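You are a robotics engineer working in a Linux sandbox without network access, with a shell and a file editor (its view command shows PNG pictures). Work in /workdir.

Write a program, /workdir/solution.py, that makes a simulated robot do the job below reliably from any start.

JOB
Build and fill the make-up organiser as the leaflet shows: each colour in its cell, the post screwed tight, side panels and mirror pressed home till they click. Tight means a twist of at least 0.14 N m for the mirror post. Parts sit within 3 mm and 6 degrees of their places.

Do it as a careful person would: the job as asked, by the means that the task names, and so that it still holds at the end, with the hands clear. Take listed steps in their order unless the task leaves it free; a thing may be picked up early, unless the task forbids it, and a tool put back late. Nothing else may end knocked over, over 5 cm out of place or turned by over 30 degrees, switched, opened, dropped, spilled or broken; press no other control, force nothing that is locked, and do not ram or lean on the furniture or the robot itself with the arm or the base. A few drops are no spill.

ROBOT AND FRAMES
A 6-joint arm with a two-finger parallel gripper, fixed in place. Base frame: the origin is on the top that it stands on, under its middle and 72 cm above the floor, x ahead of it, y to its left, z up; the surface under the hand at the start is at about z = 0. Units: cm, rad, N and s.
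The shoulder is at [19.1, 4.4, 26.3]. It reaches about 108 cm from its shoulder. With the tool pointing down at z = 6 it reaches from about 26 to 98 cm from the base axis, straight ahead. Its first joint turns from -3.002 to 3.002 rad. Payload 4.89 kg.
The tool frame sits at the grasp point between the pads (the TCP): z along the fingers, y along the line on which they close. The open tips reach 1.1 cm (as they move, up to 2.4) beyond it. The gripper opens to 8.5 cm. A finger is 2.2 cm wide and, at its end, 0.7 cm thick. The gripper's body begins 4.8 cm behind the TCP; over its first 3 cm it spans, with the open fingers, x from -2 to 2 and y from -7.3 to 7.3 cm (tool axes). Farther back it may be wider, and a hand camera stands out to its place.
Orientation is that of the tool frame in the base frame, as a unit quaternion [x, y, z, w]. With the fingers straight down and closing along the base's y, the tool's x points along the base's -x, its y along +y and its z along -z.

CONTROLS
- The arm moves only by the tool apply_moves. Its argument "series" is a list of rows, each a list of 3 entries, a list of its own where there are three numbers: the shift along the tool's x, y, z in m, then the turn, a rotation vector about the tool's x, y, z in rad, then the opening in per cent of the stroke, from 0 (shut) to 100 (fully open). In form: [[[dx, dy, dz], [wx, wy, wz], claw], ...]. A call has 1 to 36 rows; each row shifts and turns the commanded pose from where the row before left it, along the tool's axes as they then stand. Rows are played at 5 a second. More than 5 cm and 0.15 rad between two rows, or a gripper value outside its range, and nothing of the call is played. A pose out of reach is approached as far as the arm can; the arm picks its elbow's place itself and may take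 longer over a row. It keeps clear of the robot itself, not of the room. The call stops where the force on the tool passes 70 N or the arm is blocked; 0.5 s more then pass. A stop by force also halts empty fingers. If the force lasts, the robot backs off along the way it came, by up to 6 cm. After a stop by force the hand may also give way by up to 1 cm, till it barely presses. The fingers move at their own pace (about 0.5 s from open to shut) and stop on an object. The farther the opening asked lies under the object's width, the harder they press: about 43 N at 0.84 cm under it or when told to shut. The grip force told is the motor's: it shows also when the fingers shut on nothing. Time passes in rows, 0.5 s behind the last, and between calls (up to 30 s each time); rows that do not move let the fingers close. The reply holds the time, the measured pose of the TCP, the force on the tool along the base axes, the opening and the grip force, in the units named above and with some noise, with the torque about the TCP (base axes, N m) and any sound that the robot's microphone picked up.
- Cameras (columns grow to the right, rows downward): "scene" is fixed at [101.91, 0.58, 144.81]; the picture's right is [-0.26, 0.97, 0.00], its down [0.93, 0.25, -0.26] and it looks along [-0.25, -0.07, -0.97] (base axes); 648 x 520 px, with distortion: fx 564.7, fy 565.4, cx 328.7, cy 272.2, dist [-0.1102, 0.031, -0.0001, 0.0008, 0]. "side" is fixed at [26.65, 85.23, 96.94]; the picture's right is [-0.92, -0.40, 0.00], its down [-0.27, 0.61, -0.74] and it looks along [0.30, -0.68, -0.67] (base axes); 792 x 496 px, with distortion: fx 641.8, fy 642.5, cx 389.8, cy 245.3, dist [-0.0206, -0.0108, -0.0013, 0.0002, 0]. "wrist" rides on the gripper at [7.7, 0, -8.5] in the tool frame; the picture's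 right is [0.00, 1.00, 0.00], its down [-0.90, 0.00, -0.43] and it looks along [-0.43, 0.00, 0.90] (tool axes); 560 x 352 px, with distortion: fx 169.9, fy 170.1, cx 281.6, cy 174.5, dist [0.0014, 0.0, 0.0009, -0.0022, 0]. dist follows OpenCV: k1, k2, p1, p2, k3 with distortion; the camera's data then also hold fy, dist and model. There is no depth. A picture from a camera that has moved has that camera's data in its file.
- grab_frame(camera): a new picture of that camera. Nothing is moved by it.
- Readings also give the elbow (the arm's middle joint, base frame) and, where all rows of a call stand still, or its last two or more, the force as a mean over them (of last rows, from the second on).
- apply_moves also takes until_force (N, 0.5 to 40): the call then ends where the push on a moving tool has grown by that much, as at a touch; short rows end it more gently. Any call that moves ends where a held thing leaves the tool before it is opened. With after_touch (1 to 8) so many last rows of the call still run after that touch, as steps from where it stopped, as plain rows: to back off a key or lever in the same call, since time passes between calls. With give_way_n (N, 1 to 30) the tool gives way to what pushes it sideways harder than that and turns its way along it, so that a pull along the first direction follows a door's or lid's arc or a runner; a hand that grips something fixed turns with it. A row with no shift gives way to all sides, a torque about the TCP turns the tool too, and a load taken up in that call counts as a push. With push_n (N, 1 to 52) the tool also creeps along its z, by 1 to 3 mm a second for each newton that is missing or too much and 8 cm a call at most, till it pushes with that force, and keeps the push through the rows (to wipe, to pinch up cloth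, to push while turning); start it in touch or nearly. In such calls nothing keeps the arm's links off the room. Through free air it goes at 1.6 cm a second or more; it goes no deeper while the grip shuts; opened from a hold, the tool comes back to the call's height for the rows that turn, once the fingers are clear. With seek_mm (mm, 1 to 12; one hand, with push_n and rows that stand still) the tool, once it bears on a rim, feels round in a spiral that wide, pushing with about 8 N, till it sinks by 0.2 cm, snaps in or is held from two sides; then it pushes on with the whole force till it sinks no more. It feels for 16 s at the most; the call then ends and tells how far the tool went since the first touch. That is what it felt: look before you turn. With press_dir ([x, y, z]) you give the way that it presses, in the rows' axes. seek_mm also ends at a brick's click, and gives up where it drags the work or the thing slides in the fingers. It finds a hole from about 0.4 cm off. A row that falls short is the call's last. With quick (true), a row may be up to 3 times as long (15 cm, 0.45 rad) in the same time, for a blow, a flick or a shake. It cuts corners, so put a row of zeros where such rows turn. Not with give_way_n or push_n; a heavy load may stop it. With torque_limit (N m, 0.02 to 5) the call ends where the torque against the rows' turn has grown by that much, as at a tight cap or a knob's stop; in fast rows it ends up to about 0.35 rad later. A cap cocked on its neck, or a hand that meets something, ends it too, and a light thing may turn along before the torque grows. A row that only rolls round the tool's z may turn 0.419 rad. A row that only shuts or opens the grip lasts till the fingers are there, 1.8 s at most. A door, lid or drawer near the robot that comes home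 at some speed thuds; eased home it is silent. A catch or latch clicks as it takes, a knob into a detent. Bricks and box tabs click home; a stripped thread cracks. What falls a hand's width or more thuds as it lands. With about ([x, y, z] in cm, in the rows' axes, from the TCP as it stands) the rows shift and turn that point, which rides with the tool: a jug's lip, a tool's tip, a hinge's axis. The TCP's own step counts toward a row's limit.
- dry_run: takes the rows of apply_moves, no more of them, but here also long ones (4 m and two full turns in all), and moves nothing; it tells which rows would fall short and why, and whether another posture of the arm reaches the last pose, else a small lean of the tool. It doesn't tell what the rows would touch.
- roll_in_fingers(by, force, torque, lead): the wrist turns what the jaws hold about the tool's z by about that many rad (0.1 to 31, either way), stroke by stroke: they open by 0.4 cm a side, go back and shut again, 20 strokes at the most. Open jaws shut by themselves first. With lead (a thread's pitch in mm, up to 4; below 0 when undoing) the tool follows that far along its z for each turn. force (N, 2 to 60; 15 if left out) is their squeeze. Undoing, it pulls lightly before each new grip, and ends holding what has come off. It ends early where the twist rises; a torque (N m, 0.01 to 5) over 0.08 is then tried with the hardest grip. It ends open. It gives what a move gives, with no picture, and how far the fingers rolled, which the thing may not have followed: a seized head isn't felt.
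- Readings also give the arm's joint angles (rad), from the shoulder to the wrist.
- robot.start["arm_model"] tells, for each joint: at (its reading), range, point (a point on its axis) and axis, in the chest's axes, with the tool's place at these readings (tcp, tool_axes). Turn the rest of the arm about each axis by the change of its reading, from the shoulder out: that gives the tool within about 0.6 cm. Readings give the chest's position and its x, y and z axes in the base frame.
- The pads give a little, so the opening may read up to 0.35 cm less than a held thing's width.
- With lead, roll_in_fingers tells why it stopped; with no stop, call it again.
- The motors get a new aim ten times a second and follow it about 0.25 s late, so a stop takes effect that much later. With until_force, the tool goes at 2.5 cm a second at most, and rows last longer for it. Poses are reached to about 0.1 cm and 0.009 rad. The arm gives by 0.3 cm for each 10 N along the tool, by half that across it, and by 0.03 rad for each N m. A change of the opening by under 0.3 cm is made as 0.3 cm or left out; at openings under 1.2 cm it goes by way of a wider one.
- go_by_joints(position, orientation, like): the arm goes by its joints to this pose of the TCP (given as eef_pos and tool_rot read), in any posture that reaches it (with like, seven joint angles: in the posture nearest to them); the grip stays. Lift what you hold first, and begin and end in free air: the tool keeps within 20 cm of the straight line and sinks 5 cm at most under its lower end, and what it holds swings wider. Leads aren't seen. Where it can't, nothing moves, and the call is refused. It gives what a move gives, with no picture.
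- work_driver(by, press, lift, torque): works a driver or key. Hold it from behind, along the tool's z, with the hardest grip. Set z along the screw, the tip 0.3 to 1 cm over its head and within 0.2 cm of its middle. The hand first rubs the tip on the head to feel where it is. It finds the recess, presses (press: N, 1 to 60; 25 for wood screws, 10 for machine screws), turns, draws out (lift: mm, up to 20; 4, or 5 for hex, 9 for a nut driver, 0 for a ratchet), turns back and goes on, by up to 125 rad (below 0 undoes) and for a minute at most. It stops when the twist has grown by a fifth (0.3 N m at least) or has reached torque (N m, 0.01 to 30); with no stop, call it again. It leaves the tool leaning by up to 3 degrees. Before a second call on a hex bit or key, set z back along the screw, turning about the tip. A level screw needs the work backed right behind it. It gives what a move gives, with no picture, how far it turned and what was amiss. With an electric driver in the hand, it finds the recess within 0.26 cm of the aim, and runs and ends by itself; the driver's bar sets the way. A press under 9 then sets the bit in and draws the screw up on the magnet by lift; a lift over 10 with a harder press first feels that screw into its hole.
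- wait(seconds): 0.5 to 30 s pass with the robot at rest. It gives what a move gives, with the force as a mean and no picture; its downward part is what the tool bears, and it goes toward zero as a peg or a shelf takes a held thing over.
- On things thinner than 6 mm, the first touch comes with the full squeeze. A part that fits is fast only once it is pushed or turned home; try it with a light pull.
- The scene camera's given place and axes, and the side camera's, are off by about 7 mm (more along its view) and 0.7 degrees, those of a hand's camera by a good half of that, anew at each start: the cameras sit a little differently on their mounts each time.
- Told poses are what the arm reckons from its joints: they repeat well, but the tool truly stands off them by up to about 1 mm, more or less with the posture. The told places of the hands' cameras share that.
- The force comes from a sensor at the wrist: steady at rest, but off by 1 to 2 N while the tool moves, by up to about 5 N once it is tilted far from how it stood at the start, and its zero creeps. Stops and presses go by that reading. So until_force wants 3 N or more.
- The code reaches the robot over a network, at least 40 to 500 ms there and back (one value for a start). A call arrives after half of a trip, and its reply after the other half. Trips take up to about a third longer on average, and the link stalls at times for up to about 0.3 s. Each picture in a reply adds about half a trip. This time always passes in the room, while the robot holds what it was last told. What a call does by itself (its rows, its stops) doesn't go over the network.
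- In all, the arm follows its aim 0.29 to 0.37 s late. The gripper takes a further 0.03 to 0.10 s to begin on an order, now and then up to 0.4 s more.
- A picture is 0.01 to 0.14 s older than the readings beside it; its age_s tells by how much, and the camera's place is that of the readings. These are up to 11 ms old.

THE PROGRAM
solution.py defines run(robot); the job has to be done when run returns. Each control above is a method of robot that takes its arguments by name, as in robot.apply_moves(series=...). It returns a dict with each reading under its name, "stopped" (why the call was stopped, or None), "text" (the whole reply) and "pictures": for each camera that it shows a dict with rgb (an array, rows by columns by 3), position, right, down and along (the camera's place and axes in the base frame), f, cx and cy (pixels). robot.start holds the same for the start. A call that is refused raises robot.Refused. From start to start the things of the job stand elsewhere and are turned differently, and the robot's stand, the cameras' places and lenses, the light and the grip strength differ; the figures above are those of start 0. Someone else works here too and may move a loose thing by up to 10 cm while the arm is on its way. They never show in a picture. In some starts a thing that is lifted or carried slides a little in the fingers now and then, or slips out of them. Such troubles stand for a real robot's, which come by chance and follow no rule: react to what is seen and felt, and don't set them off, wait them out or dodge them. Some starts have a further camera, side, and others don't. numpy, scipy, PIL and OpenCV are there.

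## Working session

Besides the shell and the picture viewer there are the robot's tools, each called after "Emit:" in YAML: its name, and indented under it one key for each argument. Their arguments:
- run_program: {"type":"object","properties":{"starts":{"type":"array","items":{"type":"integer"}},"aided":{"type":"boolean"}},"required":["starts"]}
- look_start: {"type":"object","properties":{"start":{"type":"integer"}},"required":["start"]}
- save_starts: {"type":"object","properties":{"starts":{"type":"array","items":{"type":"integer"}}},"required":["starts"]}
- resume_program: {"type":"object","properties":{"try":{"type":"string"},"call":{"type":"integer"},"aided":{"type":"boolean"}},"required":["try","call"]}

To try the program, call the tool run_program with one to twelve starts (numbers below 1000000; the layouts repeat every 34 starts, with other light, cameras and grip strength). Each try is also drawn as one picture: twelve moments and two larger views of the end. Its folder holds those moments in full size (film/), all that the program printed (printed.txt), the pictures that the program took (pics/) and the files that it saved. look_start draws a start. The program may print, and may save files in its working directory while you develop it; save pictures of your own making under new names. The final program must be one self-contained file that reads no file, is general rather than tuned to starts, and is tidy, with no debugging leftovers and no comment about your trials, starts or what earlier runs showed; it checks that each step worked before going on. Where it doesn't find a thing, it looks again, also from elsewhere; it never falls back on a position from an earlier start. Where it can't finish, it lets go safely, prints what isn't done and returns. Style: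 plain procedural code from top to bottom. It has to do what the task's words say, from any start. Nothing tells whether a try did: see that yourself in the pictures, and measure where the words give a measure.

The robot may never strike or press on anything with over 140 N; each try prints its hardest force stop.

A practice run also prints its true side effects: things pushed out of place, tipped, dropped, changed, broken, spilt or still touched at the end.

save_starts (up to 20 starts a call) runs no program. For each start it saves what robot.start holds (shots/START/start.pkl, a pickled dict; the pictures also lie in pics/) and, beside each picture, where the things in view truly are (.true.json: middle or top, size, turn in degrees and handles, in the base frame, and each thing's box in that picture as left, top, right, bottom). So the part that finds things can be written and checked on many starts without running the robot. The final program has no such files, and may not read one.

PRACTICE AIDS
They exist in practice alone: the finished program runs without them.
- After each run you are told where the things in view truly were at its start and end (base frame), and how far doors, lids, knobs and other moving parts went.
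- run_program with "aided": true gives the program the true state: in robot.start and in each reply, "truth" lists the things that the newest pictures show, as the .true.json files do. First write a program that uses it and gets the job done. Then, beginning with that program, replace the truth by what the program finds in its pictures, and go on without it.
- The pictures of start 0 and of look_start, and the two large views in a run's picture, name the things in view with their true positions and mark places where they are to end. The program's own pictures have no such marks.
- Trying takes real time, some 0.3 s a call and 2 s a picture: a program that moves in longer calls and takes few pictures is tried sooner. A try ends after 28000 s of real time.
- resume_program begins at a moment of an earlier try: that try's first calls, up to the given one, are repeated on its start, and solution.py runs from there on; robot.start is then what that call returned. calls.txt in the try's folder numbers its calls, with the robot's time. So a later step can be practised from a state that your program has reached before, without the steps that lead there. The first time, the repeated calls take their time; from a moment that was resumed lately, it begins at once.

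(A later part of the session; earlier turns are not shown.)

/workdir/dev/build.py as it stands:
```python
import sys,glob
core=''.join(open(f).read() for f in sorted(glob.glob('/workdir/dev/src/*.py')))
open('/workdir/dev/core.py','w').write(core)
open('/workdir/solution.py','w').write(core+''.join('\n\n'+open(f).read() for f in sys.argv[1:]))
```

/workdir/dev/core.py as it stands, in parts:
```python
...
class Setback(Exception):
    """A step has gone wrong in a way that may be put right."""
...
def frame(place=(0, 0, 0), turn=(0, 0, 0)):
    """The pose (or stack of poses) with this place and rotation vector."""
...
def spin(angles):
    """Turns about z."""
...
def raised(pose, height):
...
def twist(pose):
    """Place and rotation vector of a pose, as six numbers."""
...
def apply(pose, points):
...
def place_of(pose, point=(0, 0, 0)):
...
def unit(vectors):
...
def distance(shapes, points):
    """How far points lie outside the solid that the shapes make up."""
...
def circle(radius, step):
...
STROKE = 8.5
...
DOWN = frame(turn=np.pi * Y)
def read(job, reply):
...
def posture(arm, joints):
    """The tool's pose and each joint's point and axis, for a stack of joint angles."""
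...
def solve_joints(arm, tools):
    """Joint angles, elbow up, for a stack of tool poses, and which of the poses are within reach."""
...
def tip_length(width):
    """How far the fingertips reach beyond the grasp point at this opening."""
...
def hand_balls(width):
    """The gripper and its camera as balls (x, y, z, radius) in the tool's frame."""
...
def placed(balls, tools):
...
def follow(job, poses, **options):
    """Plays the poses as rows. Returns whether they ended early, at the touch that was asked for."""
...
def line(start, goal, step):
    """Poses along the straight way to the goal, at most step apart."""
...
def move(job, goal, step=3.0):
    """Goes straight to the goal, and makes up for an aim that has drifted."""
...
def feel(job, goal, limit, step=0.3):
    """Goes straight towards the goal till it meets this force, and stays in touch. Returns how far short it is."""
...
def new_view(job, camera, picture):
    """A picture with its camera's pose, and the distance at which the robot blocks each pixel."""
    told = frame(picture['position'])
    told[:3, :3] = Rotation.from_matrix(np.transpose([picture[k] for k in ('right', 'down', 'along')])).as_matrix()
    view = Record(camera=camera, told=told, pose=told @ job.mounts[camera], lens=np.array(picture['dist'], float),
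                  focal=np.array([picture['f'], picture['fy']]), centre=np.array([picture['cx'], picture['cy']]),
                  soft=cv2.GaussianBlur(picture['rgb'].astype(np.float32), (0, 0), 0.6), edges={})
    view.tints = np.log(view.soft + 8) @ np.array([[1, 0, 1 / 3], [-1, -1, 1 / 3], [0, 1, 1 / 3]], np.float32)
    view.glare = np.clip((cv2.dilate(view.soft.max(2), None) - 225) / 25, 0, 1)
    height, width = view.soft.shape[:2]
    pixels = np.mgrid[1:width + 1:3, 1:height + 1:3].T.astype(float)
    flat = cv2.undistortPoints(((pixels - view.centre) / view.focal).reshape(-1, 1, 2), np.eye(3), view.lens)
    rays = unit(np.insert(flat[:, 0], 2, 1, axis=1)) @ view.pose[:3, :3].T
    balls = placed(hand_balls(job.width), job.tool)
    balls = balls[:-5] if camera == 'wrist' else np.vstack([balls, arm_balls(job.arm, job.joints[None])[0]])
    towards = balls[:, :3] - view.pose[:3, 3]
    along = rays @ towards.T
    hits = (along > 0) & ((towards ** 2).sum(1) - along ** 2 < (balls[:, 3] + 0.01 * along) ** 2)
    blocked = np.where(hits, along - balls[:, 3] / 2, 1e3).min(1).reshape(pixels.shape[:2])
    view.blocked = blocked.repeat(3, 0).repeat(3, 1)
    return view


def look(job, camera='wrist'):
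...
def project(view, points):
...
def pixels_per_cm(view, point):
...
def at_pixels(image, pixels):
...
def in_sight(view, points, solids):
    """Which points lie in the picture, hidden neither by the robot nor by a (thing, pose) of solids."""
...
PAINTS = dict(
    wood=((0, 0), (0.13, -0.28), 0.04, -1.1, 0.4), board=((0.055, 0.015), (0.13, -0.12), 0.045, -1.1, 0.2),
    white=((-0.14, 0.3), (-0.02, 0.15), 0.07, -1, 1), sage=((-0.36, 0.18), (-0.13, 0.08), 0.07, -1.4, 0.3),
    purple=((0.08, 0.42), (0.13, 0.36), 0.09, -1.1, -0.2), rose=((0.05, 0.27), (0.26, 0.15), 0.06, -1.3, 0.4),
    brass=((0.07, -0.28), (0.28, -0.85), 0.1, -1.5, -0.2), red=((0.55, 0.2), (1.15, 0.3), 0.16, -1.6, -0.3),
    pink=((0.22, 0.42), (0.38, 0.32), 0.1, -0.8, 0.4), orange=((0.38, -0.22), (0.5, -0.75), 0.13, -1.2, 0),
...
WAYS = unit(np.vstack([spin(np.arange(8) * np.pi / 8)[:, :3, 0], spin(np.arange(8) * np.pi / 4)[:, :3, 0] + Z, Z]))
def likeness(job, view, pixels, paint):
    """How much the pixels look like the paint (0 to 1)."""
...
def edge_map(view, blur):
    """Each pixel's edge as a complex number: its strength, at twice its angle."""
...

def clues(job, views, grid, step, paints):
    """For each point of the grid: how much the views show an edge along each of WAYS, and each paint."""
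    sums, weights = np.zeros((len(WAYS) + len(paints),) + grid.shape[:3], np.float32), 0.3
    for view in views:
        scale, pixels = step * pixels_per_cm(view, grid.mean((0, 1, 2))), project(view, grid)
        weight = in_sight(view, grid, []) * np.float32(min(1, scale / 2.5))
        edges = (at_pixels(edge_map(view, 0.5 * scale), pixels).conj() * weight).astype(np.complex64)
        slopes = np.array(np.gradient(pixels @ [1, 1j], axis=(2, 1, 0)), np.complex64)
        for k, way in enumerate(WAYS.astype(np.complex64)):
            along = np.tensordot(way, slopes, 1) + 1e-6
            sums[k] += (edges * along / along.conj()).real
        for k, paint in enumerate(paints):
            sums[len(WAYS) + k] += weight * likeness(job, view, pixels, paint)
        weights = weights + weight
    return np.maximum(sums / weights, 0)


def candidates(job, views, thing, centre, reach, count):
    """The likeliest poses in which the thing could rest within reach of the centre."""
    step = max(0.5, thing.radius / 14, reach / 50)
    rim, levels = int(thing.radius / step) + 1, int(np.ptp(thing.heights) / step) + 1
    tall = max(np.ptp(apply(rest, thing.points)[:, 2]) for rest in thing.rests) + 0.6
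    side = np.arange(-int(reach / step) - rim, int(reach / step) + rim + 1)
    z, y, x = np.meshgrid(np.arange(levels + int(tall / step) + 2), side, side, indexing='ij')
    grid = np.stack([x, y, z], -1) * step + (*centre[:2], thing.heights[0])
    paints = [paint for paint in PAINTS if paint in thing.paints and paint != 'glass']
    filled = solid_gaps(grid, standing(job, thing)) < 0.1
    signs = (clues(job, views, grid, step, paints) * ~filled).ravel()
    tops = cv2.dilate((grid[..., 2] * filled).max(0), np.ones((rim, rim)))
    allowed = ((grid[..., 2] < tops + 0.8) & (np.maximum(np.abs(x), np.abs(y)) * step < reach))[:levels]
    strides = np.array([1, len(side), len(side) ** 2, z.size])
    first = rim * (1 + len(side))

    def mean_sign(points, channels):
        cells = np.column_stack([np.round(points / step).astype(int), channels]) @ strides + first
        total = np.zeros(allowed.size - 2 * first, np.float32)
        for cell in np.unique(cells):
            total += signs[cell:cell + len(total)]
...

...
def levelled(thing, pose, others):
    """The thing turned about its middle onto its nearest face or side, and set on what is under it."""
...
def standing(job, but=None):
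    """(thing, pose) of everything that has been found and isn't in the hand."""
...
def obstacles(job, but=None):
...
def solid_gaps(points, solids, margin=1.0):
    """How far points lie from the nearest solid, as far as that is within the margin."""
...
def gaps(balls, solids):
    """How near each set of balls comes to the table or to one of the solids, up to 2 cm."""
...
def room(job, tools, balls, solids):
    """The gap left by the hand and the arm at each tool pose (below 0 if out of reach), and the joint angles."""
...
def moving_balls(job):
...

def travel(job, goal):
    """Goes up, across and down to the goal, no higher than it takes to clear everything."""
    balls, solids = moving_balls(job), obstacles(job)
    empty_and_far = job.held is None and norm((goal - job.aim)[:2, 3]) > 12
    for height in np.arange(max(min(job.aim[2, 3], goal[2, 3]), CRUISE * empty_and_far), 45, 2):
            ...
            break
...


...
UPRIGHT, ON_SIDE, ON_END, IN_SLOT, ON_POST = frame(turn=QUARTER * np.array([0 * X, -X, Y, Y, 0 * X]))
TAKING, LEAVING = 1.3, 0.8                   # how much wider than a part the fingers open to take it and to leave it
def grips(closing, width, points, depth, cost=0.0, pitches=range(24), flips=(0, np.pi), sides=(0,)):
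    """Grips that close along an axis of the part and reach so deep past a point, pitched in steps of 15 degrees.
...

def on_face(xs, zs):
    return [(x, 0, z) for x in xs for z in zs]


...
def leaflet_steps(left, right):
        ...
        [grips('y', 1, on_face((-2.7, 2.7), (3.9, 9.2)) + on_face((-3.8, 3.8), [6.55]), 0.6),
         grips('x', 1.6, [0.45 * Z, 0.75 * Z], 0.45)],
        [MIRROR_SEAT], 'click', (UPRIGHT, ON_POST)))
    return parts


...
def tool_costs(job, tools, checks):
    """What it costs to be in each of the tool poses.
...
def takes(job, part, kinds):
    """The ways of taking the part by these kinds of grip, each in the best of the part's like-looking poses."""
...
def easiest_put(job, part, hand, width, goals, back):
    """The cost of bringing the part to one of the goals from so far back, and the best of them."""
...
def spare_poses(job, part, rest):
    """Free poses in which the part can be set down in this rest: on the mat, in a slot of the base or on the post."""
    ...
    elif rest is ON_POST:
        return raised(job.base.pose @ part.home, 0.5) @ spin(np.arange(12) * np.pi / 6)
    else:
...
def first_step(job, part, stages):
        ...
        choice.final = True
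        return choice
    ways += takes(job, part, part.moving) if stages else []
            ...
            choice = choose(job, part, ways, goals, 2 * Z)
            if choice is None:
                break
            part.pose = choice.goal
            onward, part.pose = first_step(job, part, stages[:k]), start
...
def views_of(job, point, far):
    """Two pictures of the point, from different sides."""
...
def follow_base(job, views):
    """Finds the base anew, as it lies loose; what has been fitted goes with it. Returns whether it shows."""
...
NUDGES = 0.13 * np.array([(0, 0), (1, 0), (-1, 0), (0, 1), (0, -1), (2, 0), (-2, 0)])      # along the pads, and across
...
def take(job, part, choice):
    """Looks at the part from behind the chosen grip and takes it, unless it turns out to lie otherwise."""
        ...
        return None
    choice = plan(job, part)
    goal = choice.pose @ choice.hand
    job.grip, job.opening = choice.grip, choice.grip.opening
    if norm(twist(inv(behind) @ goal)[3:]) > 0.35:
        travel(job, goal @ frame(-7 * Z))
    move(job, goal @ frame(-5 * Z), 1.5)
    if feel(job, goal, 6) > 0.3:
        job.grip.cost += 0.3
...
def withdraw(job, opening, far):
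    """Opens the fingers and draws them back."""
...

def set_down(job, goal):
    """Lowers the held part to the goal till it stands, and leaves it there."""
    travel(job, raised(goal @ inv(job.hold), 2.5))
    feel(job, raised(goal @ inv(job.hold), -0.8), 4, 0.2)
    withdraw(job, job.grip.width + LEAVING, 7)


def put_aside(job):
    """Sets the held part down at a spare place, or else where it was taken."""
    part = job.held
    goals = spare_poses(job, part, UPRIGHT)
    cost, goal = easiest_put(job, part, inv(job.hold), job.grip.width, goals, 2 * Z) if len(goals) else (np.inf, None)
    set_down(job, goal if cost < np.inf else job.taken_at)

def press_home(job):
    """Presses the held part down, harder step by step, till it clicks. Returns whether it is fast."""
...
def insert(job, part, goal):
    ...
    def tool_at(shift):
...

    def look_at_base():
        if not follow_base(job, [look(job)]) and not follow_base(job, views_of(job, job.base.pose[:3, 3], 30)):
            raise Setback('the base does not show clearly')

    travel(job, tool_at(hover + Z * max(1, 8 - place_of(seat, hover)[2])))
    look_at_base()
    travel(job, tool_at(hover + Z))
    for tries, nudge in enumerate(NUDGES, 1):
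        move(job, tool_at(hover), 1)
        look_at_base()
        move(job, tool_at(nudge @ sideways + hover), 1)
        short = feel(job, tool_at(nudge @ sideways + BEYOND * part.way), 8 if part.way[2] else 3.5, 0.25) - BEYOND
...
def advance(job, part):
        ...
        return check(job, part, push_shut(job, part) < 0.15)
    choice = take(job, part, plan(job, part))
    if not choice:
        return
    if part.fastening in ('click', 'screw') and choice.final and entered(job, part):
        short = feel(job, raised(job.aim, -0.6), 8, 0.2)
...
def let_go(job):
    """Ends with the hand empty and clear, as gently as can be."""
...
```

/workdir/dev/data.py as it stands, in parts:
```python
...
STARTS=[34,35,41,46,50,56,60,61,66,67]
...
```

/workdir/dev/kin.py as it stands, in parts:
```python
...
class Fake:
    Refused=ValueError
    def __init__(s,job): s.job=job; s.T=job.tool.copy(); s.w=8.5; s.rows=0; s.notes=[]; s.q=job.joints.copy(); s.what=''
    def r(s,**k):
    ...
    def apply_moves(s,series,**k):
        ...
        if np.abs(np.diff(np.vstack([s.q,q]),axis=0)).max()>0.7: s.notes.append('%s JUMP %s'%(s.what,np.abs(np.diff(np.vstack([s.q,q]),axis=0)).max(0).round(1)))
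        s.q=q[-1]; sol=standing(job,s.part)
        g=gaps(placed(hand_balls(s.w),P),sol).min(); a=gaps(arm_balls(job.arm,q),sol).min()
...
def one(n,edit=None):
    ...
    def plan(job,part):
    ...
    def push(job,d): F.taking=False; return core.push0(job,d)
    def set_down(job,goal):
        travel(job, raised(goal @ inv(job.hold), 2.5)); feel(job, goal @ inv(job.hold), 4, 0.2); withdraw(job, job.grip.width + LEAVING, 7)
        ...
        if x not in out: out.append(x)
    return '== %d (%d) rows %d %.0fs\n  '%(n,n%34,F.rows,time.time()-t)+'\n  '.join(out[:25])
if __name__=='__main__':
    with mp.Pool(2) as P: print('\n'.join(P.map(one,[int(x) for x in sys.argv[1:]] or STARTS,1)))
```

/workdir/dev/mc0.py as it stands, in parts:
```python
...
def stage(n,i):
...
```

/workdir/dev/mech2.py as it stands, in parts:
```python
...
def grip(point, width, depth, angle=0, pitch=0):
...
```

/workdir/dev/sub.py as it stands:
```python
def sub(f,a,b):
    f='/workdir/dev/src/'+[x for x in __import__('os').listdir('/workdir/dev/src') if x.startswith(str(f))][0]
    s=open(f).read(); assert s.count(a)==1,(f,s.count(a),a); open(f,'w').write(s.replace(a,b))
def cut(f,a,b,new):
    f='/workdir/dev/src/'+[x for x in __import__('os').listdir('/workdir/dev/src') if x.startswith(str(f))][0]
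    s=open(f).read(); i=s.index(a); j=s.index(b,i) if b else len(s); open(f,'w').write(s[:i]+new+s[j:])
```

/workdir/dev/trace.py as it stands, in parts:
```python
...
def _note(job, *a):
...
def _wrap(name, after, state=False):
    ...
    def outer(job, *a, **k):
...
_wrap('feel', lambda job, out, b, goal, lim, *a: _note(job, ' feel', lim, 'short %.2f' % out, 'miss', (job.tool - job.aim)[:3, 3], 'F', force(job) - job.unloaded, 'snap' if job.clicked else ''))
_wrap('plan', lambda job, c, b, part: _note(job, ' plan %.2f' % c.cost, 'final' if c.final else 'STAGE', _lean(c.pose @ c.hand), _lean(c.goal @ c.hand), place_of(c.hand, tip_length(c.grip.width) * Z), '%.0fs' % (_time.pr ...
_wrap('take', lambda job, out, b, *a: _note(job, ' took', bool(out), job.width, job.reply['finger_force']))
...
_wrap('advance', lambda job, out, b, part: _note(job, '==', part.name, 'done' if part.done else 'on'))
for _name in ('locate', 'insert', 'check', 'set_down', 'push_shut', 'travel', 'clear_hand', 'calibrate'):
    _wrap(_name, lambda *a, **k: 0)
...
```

```bash
cd /workdir/dev; cat > t.py <<'E'
from mc0 import *
for n in STARTS[:10:2]:
    D,job,p=stage(n,16); goals=spare_poses(job,p,ON_POST); g=p.moving[1]; others=obstacles(job,p); print(n)
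    for j,hand in enumerate(g.hands):
        pitch=np.degrees(np.arccos(-hand[2,2]))
        if not 55<pitch<100 or hand[1,2]<0: continue
        own=(distance(p.shapes,placed(hand_balls(g.opening),hand)[:,:3])-hand_balls(g.opening)[:,3]).min()
        tools=goals@hand; hg=gaps(placed(hand_balls(2.4),tools),others); r=room(job,tools,hand_balls(2.4),others)[0]
        print('  ',j,round(pitch),'own %.2f'%own,'hand %.2f'%hg.max(),np.round(r,1),'%.1f'%easiest_put(job,p,hand,1.6,goals,2*Z)[0])
E
python t.py | head -40
```

```text
34
   36 90 own 0.40 hand 0.04 [-1.8 -3.  -2.1 -1.7 -1.  -2.4 -4.8 -2.4 -0.2 -1.2 -0.2 -3. ] inf
   37 90 own 0.40 hand 0.04 [-1.  -1.  -1.1 -1.  -1.  -2.4 -4.8 -2.4 -3.6 -1.  -1.  -1. ] inf
   38 75 own 0.40 hand 0.05 [ -1.   -1.   -2.8  -3.2 -10.4 -13.1  -1.5  -5.6  -2.8  -1.   -1.    0. ] inf
   39 75 own 0.40 hand 0.05 [ -1.   -1.   -1.   -1.  -10.4 -13.1  -1.5  -5.6  -2.8   0.   -1.    0. ] inf
   40 60 own 0.21 hand 0.10 [-1.  -1.  -0.9 -0.2 -7.9 -6.8 -5.  -1.3 -0.2 -1.  -1.   0.1] inf
   41 60 own 0.21 hand 0.10 [-1.  -1.  -1.  -0.2 -7.9 -6.8 -5.  -1.3 -0.2  0.1  0.1  0.1] inf
   84 90 own 0.35 hand 0.24 [-1.8 -2.7 -2.1 -1.4 -1.  -2.2 -4.7 -2.2 -1.  -0.9 -0.  -2.7] inf
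   85 90 own 0.35 hand 0.24 [-1.  -1.  -0.8 -1.  -1.  -2.2 -4.7 -2.2 -3.5 -1.  -1.  -1. ] inf
   86 75 own 0.25 hand 0.25 [ -1.   -0.9  -2.8  -3.  -10.4 -12.8  -1.3  -5.5  -2.7  -1.   -1.    0.2] inf
   87 75 own 0.25 hand 0.25 [ -1.   -1.   -1.   -1.  -10.4 -12.8  -1.3  -5.5  -2.8   0.2  -1.    0.2] inf
   88 60 own -0.07 hand 0.31 [-1.  -1.  -0.6 -0.  -7.6 -6.7 -4.8 -1.   0.1 -1.  -1.   0.3] 1.6
   89 60 own -0.07 hand 0.31 [-1.  -1.  -1.   0.  -7.6 -6.7 -4.8 -1.   0.   0.3  0.3  0.3] 1.3
41
   36 90 own 0.40 hand 0.04 [-1.8 -3.  -2.1 -1.7 -1.  -2.4 -4.8 -2.4 -0.2 -1.3 -1.1 -3. ] inf
   37 90 own 0.40 hand 0.04 [-1.  -1.  -1.1 -1.  -1.  -2.4 -4.8 -2.4 -3.8 -1.  -1.  -1. ] inf
   38 75 own 0.40 hand 0.05 [ -1.   -1.   -2.8  -3.2 -10.3 -13.1  -1.5  -5.6  -2.9  -1.   -1.    0. ] inf
   39 75 own 0.40 hand 0.05 [ -1.   -1.   -1.   -1.  -10.3 -13.1  -1.5  -5.6  -2.9  -1.   -1.    0. ] inf
   40 60 own 0.21 hand 0.10 [-1.  -1.  -0.9 -0.2 -7.9 -6.7 -4.9 -1.3 -0.2 -1.   0.1  0.1] inf
   41 60 own 0.21 hand 0.10 [-1.  -1.  -1.  -0.2 -7.9 -6.7 -4.9 -1.3 -0.2  0.1  0.1  0.1] inf
   84 90 own 0.35 hand 0.24 [-1.8 -2.7 -2.1 -1.4 -1.  -2.2 -4.7 -2.2 -1.  -1.  -0.8 -2.7] inf
   85 90 own 0.35 hand 0.24 [-1.  -1.  -0.8 -1.  -1.  -2.2 -4.7 -2.2 -3.7 -1.  -1.  -1. ] inf
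   86 75 own 0.25 hand 0.25 [ -1.   -0.9  -2.8  -3.1 -10.3 -12.8  -1.3  -5.5  -2.8  -1.   -1.    0.2] inf
   87 75 own 0.25 hand 0.25 [ -1.   -1.   -1.   -1.  -10.3 -12.8  -1.3  -5.4  -2.8  -1.   -1.    0.2] inf
   88 60 own -0.07 hand 0.31 [-1.  -1.  -0.6 -0.  -7.6 -6.8 -4.8 -1.   0.1 -1.   0.3  0.3] 1.6
   89 60 own -0.07 hand 0.31 [-1.  -1.  -1.  -0.  -7.6 -6.8 -4.8 -1.   0.1  0.3  0.3  0.3] 1.3
50
   36 90 own 0.40 hand 0.04 [-1.8 -3.  -2.1 -1.7 -1.  -2.4 -4.8 -2.4 -0.2 -1.1 -0.2 -3. ] inf
   37 90 own 0.40 hand 0.04 [-1.  -1.  -1.1 -1.  -1.  -2.4 -4.8 -2.4 -3.7 -1.  -1.  -1. ] inf
   38 75 own 0.40 hand 0.05 [ -1.   -1.   -2.8  -3.2 -10.2 -12.7  -1.5  -5.5  -3.   -1.   -1.    0. ] inf
   39 75 own 0.40 hand 0.05 [ -1.   -1.   -1.   -1.  -10.2 -12.7  -1.5  -5.6  -3.    0.   -1.    0. ] inf
   40 60 own 0.21 hand 0.10 [-1.  -1.  -0.9 -0.1 -7.8 -6.9 -4.6 -1.3 -0.1 -1.   0.1  0.1] inf
   41 60 own 0.21 hand 0.10 [-1.  -1.  -1.  -0.1 -7.9 -6.9 -4.6 -1.3 -0.1  0.1  0.1  0.1] inf
   84 90 own 0.35 hand 0.24 [-1.8 -2.7 -2.1 -1.4 -1.  -2.2 -4.7 -2.2 -1.  -0.8 -1.  -2.7] inf
   85 90 own 0.35 hand 0.24 [-1.  -1.  -0.8 -1.  -1.  -2.2 -4.7 -2.2 -3.6 -1.  -1.  -1. ] inf
   86 75 own 0.25 hand 0.25 [ -1.   -0.9  -2.8  -3.1 -10.2 -12.4  -1.3  -5.4  -2.9  -1.   -1.    0.2] inf
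   87 75 own 0.25 hand 0.25 [ -1.   -1.   -1.   -1.  -10.2 -12.4  -1.3  -5.4  -2.9   0.2  -1.    0.2] inf
   88 60 own -0.07 hand 0.31 [-1.  -1.  -0.6  0.  -7.5 -6.8 -4.5 -1.   0.1 -1.   0.3  0.3] 1.6
   89 60 own -0.07 hand 0.31 [-1.  -1.  -1.   0.  -7.6 -6.8 -4.5 -1.   0.1  0.3  0.3  0.3] 1.3
60
```

```bash
cd /workdir/dev; cat > t2.py <<'E'
from sub import *
sub('70','return raised(job.base.pose @ part.home, 0.5) @ spin(np.arange(12) * np.pi / 6)','return raised(job.base.pose @ part.home, 0.7) @ spin(np.arange(24) * np.pi / 12)')
sub('55',"grips('x', 1.6, [0.45 * Z, 0.75 * Z], 0.45)],","grips('x', 1.6, [0.45 * Z, 0.75 * Z], 0.45), rolled(grips('x', 1.6, [0.4 * Z], 0.15, 0.5), (-0.26, 0, 0.26))],")
sub('55',"def on_face(",'''def rolled(grip, angles):
    """The grips turned about the part's z."""
    grip.hands = (spin(angles)[:, None] @ grip.hands).reshape(-1, 4, 4)
    return grip


def on_face(''')
E
python t2.py; python build.py; export OMP_NUM_THREADS=1; python t.py | head -14;  time timeout 570 python mc1.py mc.pkl mcb.pkl mirror
```

```text
34
   36 90 own 0.40 hand 0.16 [-1.8 -2.2 -2.8 -3.1 -2.1 -1.7 -1.5 -0.6 -1.  -1.  -2.3 -4.1 -4.7 -4.1 -2.3 -1.  -0.  -0.  -1.  -0.8 -0.1 -0.7 -2.8 -2.2] inf
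   37 90 own 0.40 hand 0.16 [-1.  -1.  -1.  -0.1 -0.9 -0.8 -1.  -1.  -1.  -1.  -2.3 -4.1 -4.7 -4.1 -2.3 -6.1 -3.5 -1.  -1.  -1.  -1.  -1.  -1.   0.2] inf
   38 75 own 0.40 hand 0.17 [ -1.   -1.   -0.9  -2.2  -2.8  -1.7  -3.1  -7.1 -10.4 -14.2 -12.9  -0.8  -1.4  -0.8  -5.5  -5.2  -2.8  -1.   -1.   -1.   -1.   -1.    0.2   0.2] inf
   39 75 own 0.40 hand 0.17 [ -1.   -1.   -1.   -1.   -1.   -0.6  -1.   -1.  -10.4 -14.2 -12.9  -0.8  -1.4  -0.8  -5.5  -5.2  -2.8   0.2   0.2  -1.   -1.    0.2   0.2   0.2] inf
   40 60 own 0.21 hand 0.23 [-1.  -1.  -1.  -1.  -0.7  0.2 -0.1 -5.  -7.7 -6.7 -6.7 -6.2 -4.9 -3.1 -1.1 -1.6 -0.   0.2 -1.  -1.  -1.   0.2  0.2  0.2] inf
   41 60 own 0.21 hand 0.23 [-1.  -1.  -1.  -1.  -1.   0.2 -0.  -1.  -7.7 -6.7 -6.7 -6.2 -4.9 -3.1 -1.1 -1.6 -0.   0.2  0.2  0.2  0.2  0.2  0.2  0.2] inf
   84 90 own 0.35 hand 0.41 [-1.7 -2.  -2.5 -3.1 -2.1 -1.7 -1.2 -0.4 -1.  -1.  -2.1 -4.  -4.6 -4.  -2.1 -1.  -1.  -1.  -0.7 -0.6 -1.  -0.7 -2.5 -2. ] inf
   85 90 own 0.35 hand 0.41 [-1.  -1.  -1.  -1.  -0.6 -0.5 -1.  -1.  -1.  -1.  -2.1 -4.  -4.6 -4.  -2.1 -6.2 -3.4 -1.  -1.  -1.  -1.  -1.  -1.   0.4] inf
   86 75 own 0.25 hand 0.42 [ -1.   -1.   -0.8  -2.   -2.8  -1.5  -2.9  -7.3 -10.4 -14.2 -12.6  -0.6  -1.2  -0.6  -5.4  -5.   -2.7  -1.   -1.   -1.   -1.   -1.    0.4   0.4] 2.1
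   87 75 own 0.25 hand 0.42 [ -1.   -1.   -1.   -1.   -1.   -0.6  -1.   -1.  -10.4 -14.2 -12.6  -0.6  -1.2  -0.6  -5.4  -5.   -2.7   0.4   0.4  -1.   -1.    0.4   0.4   0.4] 1.8
   88 60 own -0.07 hand 0.48 [-1.  -1.  -1.  -1.  -0.4  0.5  0.1 -4.8 -7.4 -6.4 -6.8 -6.  -4.7 -2.8 -0.8 -1.3  0.2  0.5 -1.  -1.  -1.   0.5  0.5  0.5] 1.2
   89 60 own -0.07 hand 0.48 [-1.  -1.  -1.  -1.  -1.   0.5  0.1 -1.  -7.4 -6.4 -6.8 -6.  -4.7 -2.8 -0.8 -1.3  0.2  0.5  0.5  0.5  0.5  0.5  0.5  0.5] 1.2
41
mirror               [(-2, 5), (-1, 1), (2, 8), (3, 6)] t 0.7 max 1 cost 0.4Exception ignored on flushing sys.stdout:
BrokenPipeError: [Errno 32] Broken pipe

real	0m14.811s
user	0m28.136s
sys	0m0.253s
```

```bash
cd /workdir/dev; cat > t2.py <<'E'
from sub import *
sub('50','''def travel(job, goal):
    """Goes up, across and down to the goal, no higher than it takes to clear everything."""
    balls, solids = moving_balls(job), obstacles(job)
''','''def cells(points):
    return tuple(np.moveaxis(np.clip(2 * points[..., :2] + 250, 0, 499).astype(int), -1, 0))


def low_ways(job, goal):
    """Rows of tool poses to the goal that hug the ground and bend round what is tall.

    The first are those from which the held part, if it slips, falls least far and farthest from the table's edge.
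    """
    tops = np.zeros((500, 500))
    for thing, pose in obstacles(job):
        points = apply(pose, thing.points)
        np.maximum.at(tops, cells(points), points[:, 2])
    tops = cv2.dilate(tops, cv2.getStructuringElement(cv2.MORPH_ELLIPSE, (7, 7)))
    balls, way = moving_balls(job), (goal - job.aim)[:3, 3] * (1, 1, 0)
    ends = solve_joints(job.arm, np.array([job.aim, goal]))[0]
    count = int(max(norm(way) / 2, np.abs(ends[1] - ends[0]).max() / 0.12)) + 3
    straight = posture(job.arm, np.linspace(*ends, count))[0]
    straight[:, :3, 3] = np.linspace(job.aim[:3, 3], goal[:3, 3], count) * (1, 1, 0)
    along, ways = np.linspace(0, np.pi, count), []
    ramps = 2 * np.maximum(np.abs(np.subtract.outer(range(count), range(count))) - 1, 0)
    for bow in range(-10, 11, 2):
        for wave in range(-6, 7, 2):
            path = frame(np.outer(bow * np.sin(along) + wave * np.sin(2 * along), unit(np.cross(Z, way)))) @ straight
            centres = apply(path, balls[:, :3])
            lifts = (tops[cells(centres)] + balls[:, 3] - centres[..., 2]).max(1) + 1.5
            lifts[[0, -1]] = np.maximum(lifts[[0, -1]], (job.aim[2, 3], goal[2, 3]))
            lifts = (lifts - ramps).max(1)
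            outward = np.abs(place_of(inv(job.layout) @ path)[:, 1] + 2)
            length = norm(np.diff(path[:, :3, 3], axis=0), axis=1).sum()
            ways.append((np.mean(lifts + 0.5 * np.maximum(outward - 9, 0)) + 0.12 * length, raised(path, lifts)))
    return [path for _, path in sorted(ways, key=lambda pair: pair[0])]


def travel(job, goal):
    """Goes to the goal by a low way if a part is held; else up, across and down, no higher than it has to."""
    balls, solids = moving_balls(job), obstacles(job)
    for path in low_ways(job, goal)[:10] if job.held else ():
        gap, joints = room(job, path, balls, solids)
        if gap.min() > 0.2 and np.abs(np.diff(joints, axis=0)).max() < 0.5:
            legs = [line(one, other, 2.5) for one, other in zip([job.aim, *path], [*path, goal])]
            follow(job, [*np.concatenate(legs), goal])
            return
''')
sub('80','''    def look_at_base():
        if not follow_base(job, [look(job)]) and not follow_base(job, views_of(job, job.base.pose[:3, 3], 30)):
            raise Setback('the base does not show clearly')

    travel(job, tool_at(hover + Z * max(1, 8 - place_of(seat, hover)[2])))
    look_at_base()
    travel(job, tool_at(hover + Z))
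    for tries, nudge in enumerate(NUDGES, 1):
        move(job, tool_at(hover), 1)
        look_at_base()
''','''    travel(job, tool_at(hover + 0.5 * Z))
    for tries, nudge in enumerate(NUDGES, 1):
        move(job, tool_at(hover), 1)
        if not follow_base(job, [look(job)]) and not follow_base(job, views_of(job, job.base.pose[:3, 3], 30)):
            raise Setback('the base does not show clearly')
        if norm((tool_at(hover) - job.aim)[:3, 3]) > 1:
            travel(job, tool_at(hover))
''')
cut('80','def set_down(','def put_aside','''def set_down(job, goal):
    """Lowers the held part to the goal till it stands, shifting it a little if it meets a rim, and leaves it there."""
    tool, closing = goal @ inv(job.hold), (goal @ inv(job.hold))[:3, 1]
    travel(job, raised(tool, 2.5))
    for nudge in NUDGES[:5] @ [np.cross(closing, Z), closing]:
        move(job, frame(nudge + 1.8 * Z) @ tool, 1)
        if feel(job, frame(nudge - 0.8 * Z) @ tool, 4, 0.2) < 1.2:
            break
    withdraw(job, job.grip.width + LEAVING, 7)


''')
sub('80','def press_home(','''def drag(job, part):
    """Presses the shut fingertips on a part that they cannot get round, and draws it to where they can."""
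    points, others, start = apply(part.pose, part.points), obstacles(job, part), part.pose
    top = points[(points[:, 2] - 0.5 * norm((points - points.mean(0))[:, :2], axis=1)).argmax()]
    tools = frame(top + 0.3 * Z) @ spin(np.arange(8) * np.pi / 4)[:, None] @ DOWN @ frame(turn=np.outer((0, 0.4, 0.7), Y))
    tools, drags = (tools @ frame(-tip_length(0) * Z)).reshape(-1, 4, 4), []
    for shift in np.concatenate([far * circle(1, 0.5) for far in (3, 6, 9)]):
        swept = points + np.linspace(0.3 * Z, shift + 0.3 * Z, 12)[:, None]
        if abs(place_of(inv(job.layout), top + shift)[1]) < 15 and solid_gaps(swept, others).min() > 0:
            costs = tool_costs(job, tools, [(way, 0, 0, others) for way in (0 * Z, shift / 2, shift, 4 * Z)])
            part.pose = levelled(part, frame(shift) @ start, others)
            ease = min([way.cost for way in takes(job, part, part.fitting + part.moving)] + [3])
            drags.append((costs.min() + ease + job.dice.random() / 2, shift, tools[costs.argmin()]))
    part.pose, part.known = start, False
    cost, shift, tool = min(drags, key=lambda trial: trial[0], default=(np.inf, None, None))
    if cost == np.inf:
        raise Setback('there is no way to take it')
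    job.opening = 0
    travel(job, raised(tool, 3))
    feel(job, raised(tool, -1.5), 6, 0.2)
    feel(job, frame(shift) @ job.aim, 15, 0.5)
    move(job, raised(job.aim, 4), 1)


def press_home(''')
sub('70','''    if choice is None:
        raise Setback('there is no way to take it')
    return choice''','''    return choice''')
sub('80','''    choice = take(job, part, plan(job, part))
    if not choice:
        return
''','''    choice = plan(job, part)
    if choice is None:
        return drag(job, part)
    choice = take(job, part, choice)
    if choice is None:
        return
''')
sub('80','''    choice = plan(job, part)
    goal = choice.pose @ choice.hand''','''    choice = plan(job, part)
    if choice is None:
        return None
    goal = choice.pose @ choice.hand''')
E
python t2.py; python - <<'E'
import re
s=open('/workdir/dev/trace.py').read()
s=s.replace("lambda job, c, b, part: _note(job, ' plan %.2f'","lambda job, c, b, part: _note(job, ' plan NONE') if c is None else _note(job, ' plan %.2f'")
s=s.replace("for _name in (","_wrap('drag', lambda job, out, b, part: _note(job, ' dragged', '%.0fs' % (_time.process_time() - b['t'])))\nfor _name in (")
open('/workdir/dev/trace.py','w').write(s)
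s=open('/workdir/dev/kin.py').read()
s=s.replace("        s.q=q[-1]; sol","        if job.held and len(P)>6 and not k: s.hs+=list(apply(P@job.hold,job.held.points)[...,2].min(1))\n        s.q=q[-1]; sol").replace("s.what=''","s.what=''; s.hs=[]")
s=s.replace("rows %d %.0fs\\n  '%(n,n%34,F.rows,","rows %d height %.1f %.0fs\\n  '%(n,n%34,F.rows,np.mean(F.hs),")
open('/workdir/dev/kin.py','w').write(s)
E
python build.py; export OMP_NUM_THREADS=1; time timeout 570 python kin.py
```

```text
== 34 (0) rows 1876 height 5.4 17s
  teal bottle STAGE cost 0.69 lean 31/30 at [0.6 0.  2.2]
  teal bottle STAGE cost 0.68 lean 31/30 at [0.6 0.  2.2]
  teal bottle final cost 0.76 lean 30/60 at [0.5 0.  4.6]
== 35 (1) rows 1822 height 5.5 15s
  brush cup final cost 0.63 lean 44/45 at [0.8 0.  5. ]
== 41 (7) rows 1788 height 5.5 14s
  orange bottle final cost 0.92 lean 45/45 at [-0.4  0.   5.6]
  orange bottle final cost 0.90 lean 45/45 at [-0.4  0.   5.6]
== 46 (12) rows 1923 height 5.4 16s
  orange bottle STAGE cost 0.75 lean 14/15 at [0.3 0.  0.9]
  orange bottle STAGE cost 0.73 lean 14/15 at [0.3 0.  0.9]
== 50 (16) rows 1986 height 5.4 25s
  teal bottle STAGE cost 0.90 lean 29/30 at [-0.6  0.   2.2]
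  teal bottle STAGE cost 0.84 lean 29/30 at [-0.6  0.   2.2]
  teal bottle STAGE cost 1.12 lean 21/75 at [-0.7  0.   1.7]
== 56 (22) rows 1914 height 5.2 18s
  blue bottle STAGE cost 1.62 lean 25/30 at [-0.3  0.   0.9]
  blue bottle final cost 0.87 lean 45/45 at [-0.4  0.   5.6]
== 60 (26) rows 1924 height 5.5 16s
  top panel final cost 0.72 lean 16/0 at [0.  0.  0.1]
  top panel final cost 0.71 lean 16/0 at [0.  0.  0.1]
  teal bottle STAGE cost 1.41 lean 32/30 at [0.3 0.  1. ]
  teal bottle STAGE cost 1.39 lean 32/30 at [0.3 0.  1. ]
== 61 (27) rows 1856 height 5.4 16s
  yellow bottle STAGE cost 1.44 lean 32/30 at [0.3 0.  1. ]
  yellow bottle STAGE cost 1.42 lean 32/30 at [0.3 0.  1. ]
== 66 (32) rows 1900 height 5.3 17s
  orange bottle final cost 0.83 lean 43/45 at [-0.4  0.   5.6]
  orange bottle final cost 0.81 lean 43/45 at [-0.4  0.   5.6]
  yellow bottle STAGE cost 0.84 lean 29/30 at [0.6 0.  2.2]
== 67 (33) rows 1884 height 5.7 16s
  orange bottle STAGE cost 1.12 lean 26/15 at [-0.7  0.   2.1]
  orange bottle final cost 0.88 lean 45/45 at [-0.4  0.   5.6]
  orange bottle final cost 0.87 lean 45/45 at [-0.4  0.   5.6]
real	1m29.388s
user	2m53.155s
sys	0m1.240s
```

```bash
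cd /workdir/dev; cat > t2.py <<'E'
from sub import *
cut('45','def clues(','def candidates(','''def clues(job, views, grid, step, paints):
    """For each point of the grid: how much the views show an edge along each of WAYS, and each paint."""
    signs = np.zeros((len(WAYS) + len(paints),) + grid.shape[:3], np.float32)
    weights = np.full(grid.shape[:3], 0.3, np.float32)
    for view in views:
        scale = step * pixels_per_cm(view, grid.mean((0, 1, 2)))
        for level, points in enumerate(grid):
            pixels, weight = project(view, points), in_sight(view, points, []) * min(1, scale / 2.5)
            edges = (at_pixels(edge_map(view, 0.5 * scale), pixels).conj() * weight).astype(np.complex64)
            slopes = [*np.gradient(pixels, axis=(1, 0)), project(view, points + step * Z) - pixels]
            along = np.tensordot(WAYS, np.array(slopes) @ [1, 1j], 1).astype(np.complex64) + 1e-6
            signs[:len(WAYS), level] += (edges * along / along.conj()).real
            for k, paint in enumerate(paints, len(WAYS)):
                signs[k, level] += weight * likeness(job, view, pixels, paint)
            weights[level] += weight
    signs /= weights
    return np.maximum(signs, 0, out=signs)


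''')
sub('45','''    z, y, x = np.meshgrid(np.arange(levels + int(tall / step) + 2), side, side, indexing='ij')
    grid = np.stack([x, y, z], -1) * step + (*centre[:2], thing.heights[0])
    paints = [paint for paint in PAINTS if paint in thing.paints and paint != 'glass']
    filled = solid_gaps(grid, standing(job, thing)) < 0.1
    signs = (clues(job, views, grid, step, paints) * ~filled).ravel()
    tops = cv2.dilate((grid[..., 2] * filled).max(0), np.ones((rim, rim)))
    allowed = ((grid[..., 2] < tops + 0.8) & (np.maximum(np.abs(x), np.abs(y)) * step < reach))[:levels]
    strides = np.array([1, len(side), len(side) ** 2, z.size])
''','''    z, y, x = np.meshgrid(np.arange(levels + int(tall / step) + 2), side, side, indexing='ij', copy=False)
    grid = np.stack([x, y, z], -1) * step + (*centre[:2], thing.heights[0])
    paints = [paint for paint in PAINTS if paint in thing.paints and paint != 'glass']
    filled = np.array([solid_gaps(points, standing(job, thing)) < 0.1 for points in grid])
    signs = clues(job, views, grid, step, paints)
    signs *= ~filled
    tops = cv2.dilate((grid[..., 2] * filled).max(0), np.ones((rim, rim)))
    allowed = (grid[:levels, ..., 2] < tops + 0.8) & (np.maximum(np.abs(x[0]), np.abs(y[0])) * step < reach)
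    signs, strides = signs.ravel(), np.array([1, len(side), len(side) ** 2, z.size])
''')
sub('40','''    along = rays @ towards.T
    hits = (along > 0) & ((towards ** 2).sum(1) - along ** 2 < (balls[:, 3] + 0.01 * along) ** 2)
    blocked = np.where(hits, along - balls[:, 3] / 2, 1e3).min(1).reshape(pixels.shape[:2])
    view.blocked = blocked.repeat(3, 0).repeat(3, 1)
''','''    blocked = np.full(len(rays), 1e3, np.float32)
    for way, radius in zip(towards, balls[:, 3]):
        along = rays @ way
        hits = (along > 0) & (way @ way - along ** 2 < (radius + 0.01 * along) ** 2)
        blocked[hits] = np.minimum(blocked[hits], along[hits] - radius / 2)
    view.blocked = blocked.reshape(pixels.shape[:2]).repeat(3, 0).repeat(3, 1)
''')
sub('40','''    towards = balls[:, :3] - view.pose[:3, 3]
''','')
sub('40','zip(towards, balls[:, 3])','zip(balls[:, :3] - view.pose[:3, 3], balls[:, 3])')
E
python t2.py; python build.py; cat q7.py; OMP_NUM_THREADS=1 python q7.py; head -30 e6.py
```

```text
from ev import *
import tracemalloc, resource
R=Run(16,5); print('rss',resource.getrusage(0).ru_maxrss//1024)
tracemalloc.start()
for k,s in enumerate(R.states):
    if s[1][0]=='find' and s[0]<40:
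        job,V,p,args=R.load(k); tracemalloc.reset_peak(); a=tracemalloc.get_traced_memory()[0]
        find(job,V,p,*args); print(s[0],p.name,a//2**20,tracemalloc.get_traced_memory()[1]//2**20,'MB', resource.getrusage(0).ru_maxrss//1024)
rss 169
1 base 10 51 MB 225
12 base 10 51 MB 227
12 base 24 51 MB 231
22 left board 22 58 MB 241
22 long divider 22 54 MB 241
22 left short divider 22 111 MB 286
22 right short divider 22 111 MB 300
22 red bottle 22 107 MB 300
22 pink bottle 22 107 MB 300
22 orange bottle 22 107 MB 300
22 blue bottle 22 108 MB 300
22 teal bottle 22 107 MB 300
22 yellow bottle 22 107 MB 300
22 right board 22 62 MB 300
22 left side panel 22 112 MB 303
22 right side panel 22 112 MB 303
22 mirror post 22 57 MB 303
22 mirror 22 57 MB 303
22 top panel 22 116 MB 303
22 drawer 22 111 MB 303
22 brush cup 22 118 MB 311
22 ring dish 22 95 MB 311
26 long divider 12 35 MB 311
from e5 import *
def one(c):
    job,V,p,true,centre,reach=setup(c); o=standing(job,p); t=time.time(); find(job,V,p,centre,reach); t=time.time()-t
    e=(9,9) if p.pose is None else misplacement(p,p.pose,true)
    return '%s %.2f/%.2f e %.1f/%.2f %.0fs%s'%(c,p.merit,merit(job,V,p,settled(V,p,true,o),o),*e,t,' BAD' if e[0]>.45 or e[1]>.15 else '')
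if __name__=='__main__':
    with mp.Pool(2) as P: print('\n'.join(P.map(one,sys.argv[1:] or CASES,1)))
```

```bash
cd /workdir/dev; cat > drops.py <<'E'
# ---- development: drop chosen parts on their first carry
_DROPS = None
_follow = follow
_FORCED = None


def follow(job, poses, **options):
    global _DROPS
    if _DROPS is None:
        seed = int(abs(hash(round(float(np.sum(job.robot.start['pictures']['scene']['rgb'][::7, ::7])))))) % 2 ** 31
        job.faults = np.random.default_rng(seed + _SALT)
        _DROPS = list(_FORCED or job.faults.choice([p.name for p in job.parts], _COUNT, replace=False, p=_WEIGHTS / _WEIGHTS.sum()))
        print('drops', [str(d) for d in _DROPS])
    if job.held and job.held.name in _DROPS and not options and norm((poses[-1] - job.aim)[:2, 3]) > 6:
        _DROPS.remove(job.held.name)
        k = int(job.faults.integers(1, min(len(poses) - 3, 32)))
        some = np.array(poses[:k + 3])
        steps = twist(inv(np.concatenate([job.aim[None], some[:-1]])) @ some)
        rows = [[(s[:3] / 100).tolist(), s[3:].tolist(), 0 if i < k else min(100, 100 * (job.grip.width + 1) / STROKE)] for i, s in enumerate(steps)]
        read(job, job.robot.apply_moves(series=rows))
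        job.aim = job.tool
        _note(job, 'DROP', job.held.name, place_of(inv(job.base.pose) @ job.tool @ job.hold))
        job.robot.apply_moves(series=[[[0, 0, 0], [0, 0, 0], 0]])
        return _follow(job, [job.aim])
    return _follow(job, poses, **options)


_SALT, _COUNT = 0, 3
_WEIGHTS = np.array([1.2, .7, .7, .7, .7, 1.2, 1.2, .5, .5, .5, .5, .5, .5, 1.2, 1.2, 1.5, 1.5])
_MOST_SETBACKS = 22
E
cat > only.py <<'E'
# ---- development: only some of the parts
_ONLY = ['long divider', 'left side panel', 'mirror post', 'mirror']
_FORCED = ['long divider', 'left side panel', 'mirror']
_install = install


def install(job, part):
    if part.name in _ONLY:
        try:
            _install(job, part)
        except Setback as e:
            print('GAVE UP', e)
            let_go(job)
        if part.name == _ONLY[-1]:
            raise Setback('enough')
E
python build.py log.py trace.py drops.py only.py
```

```text
(no output)
```

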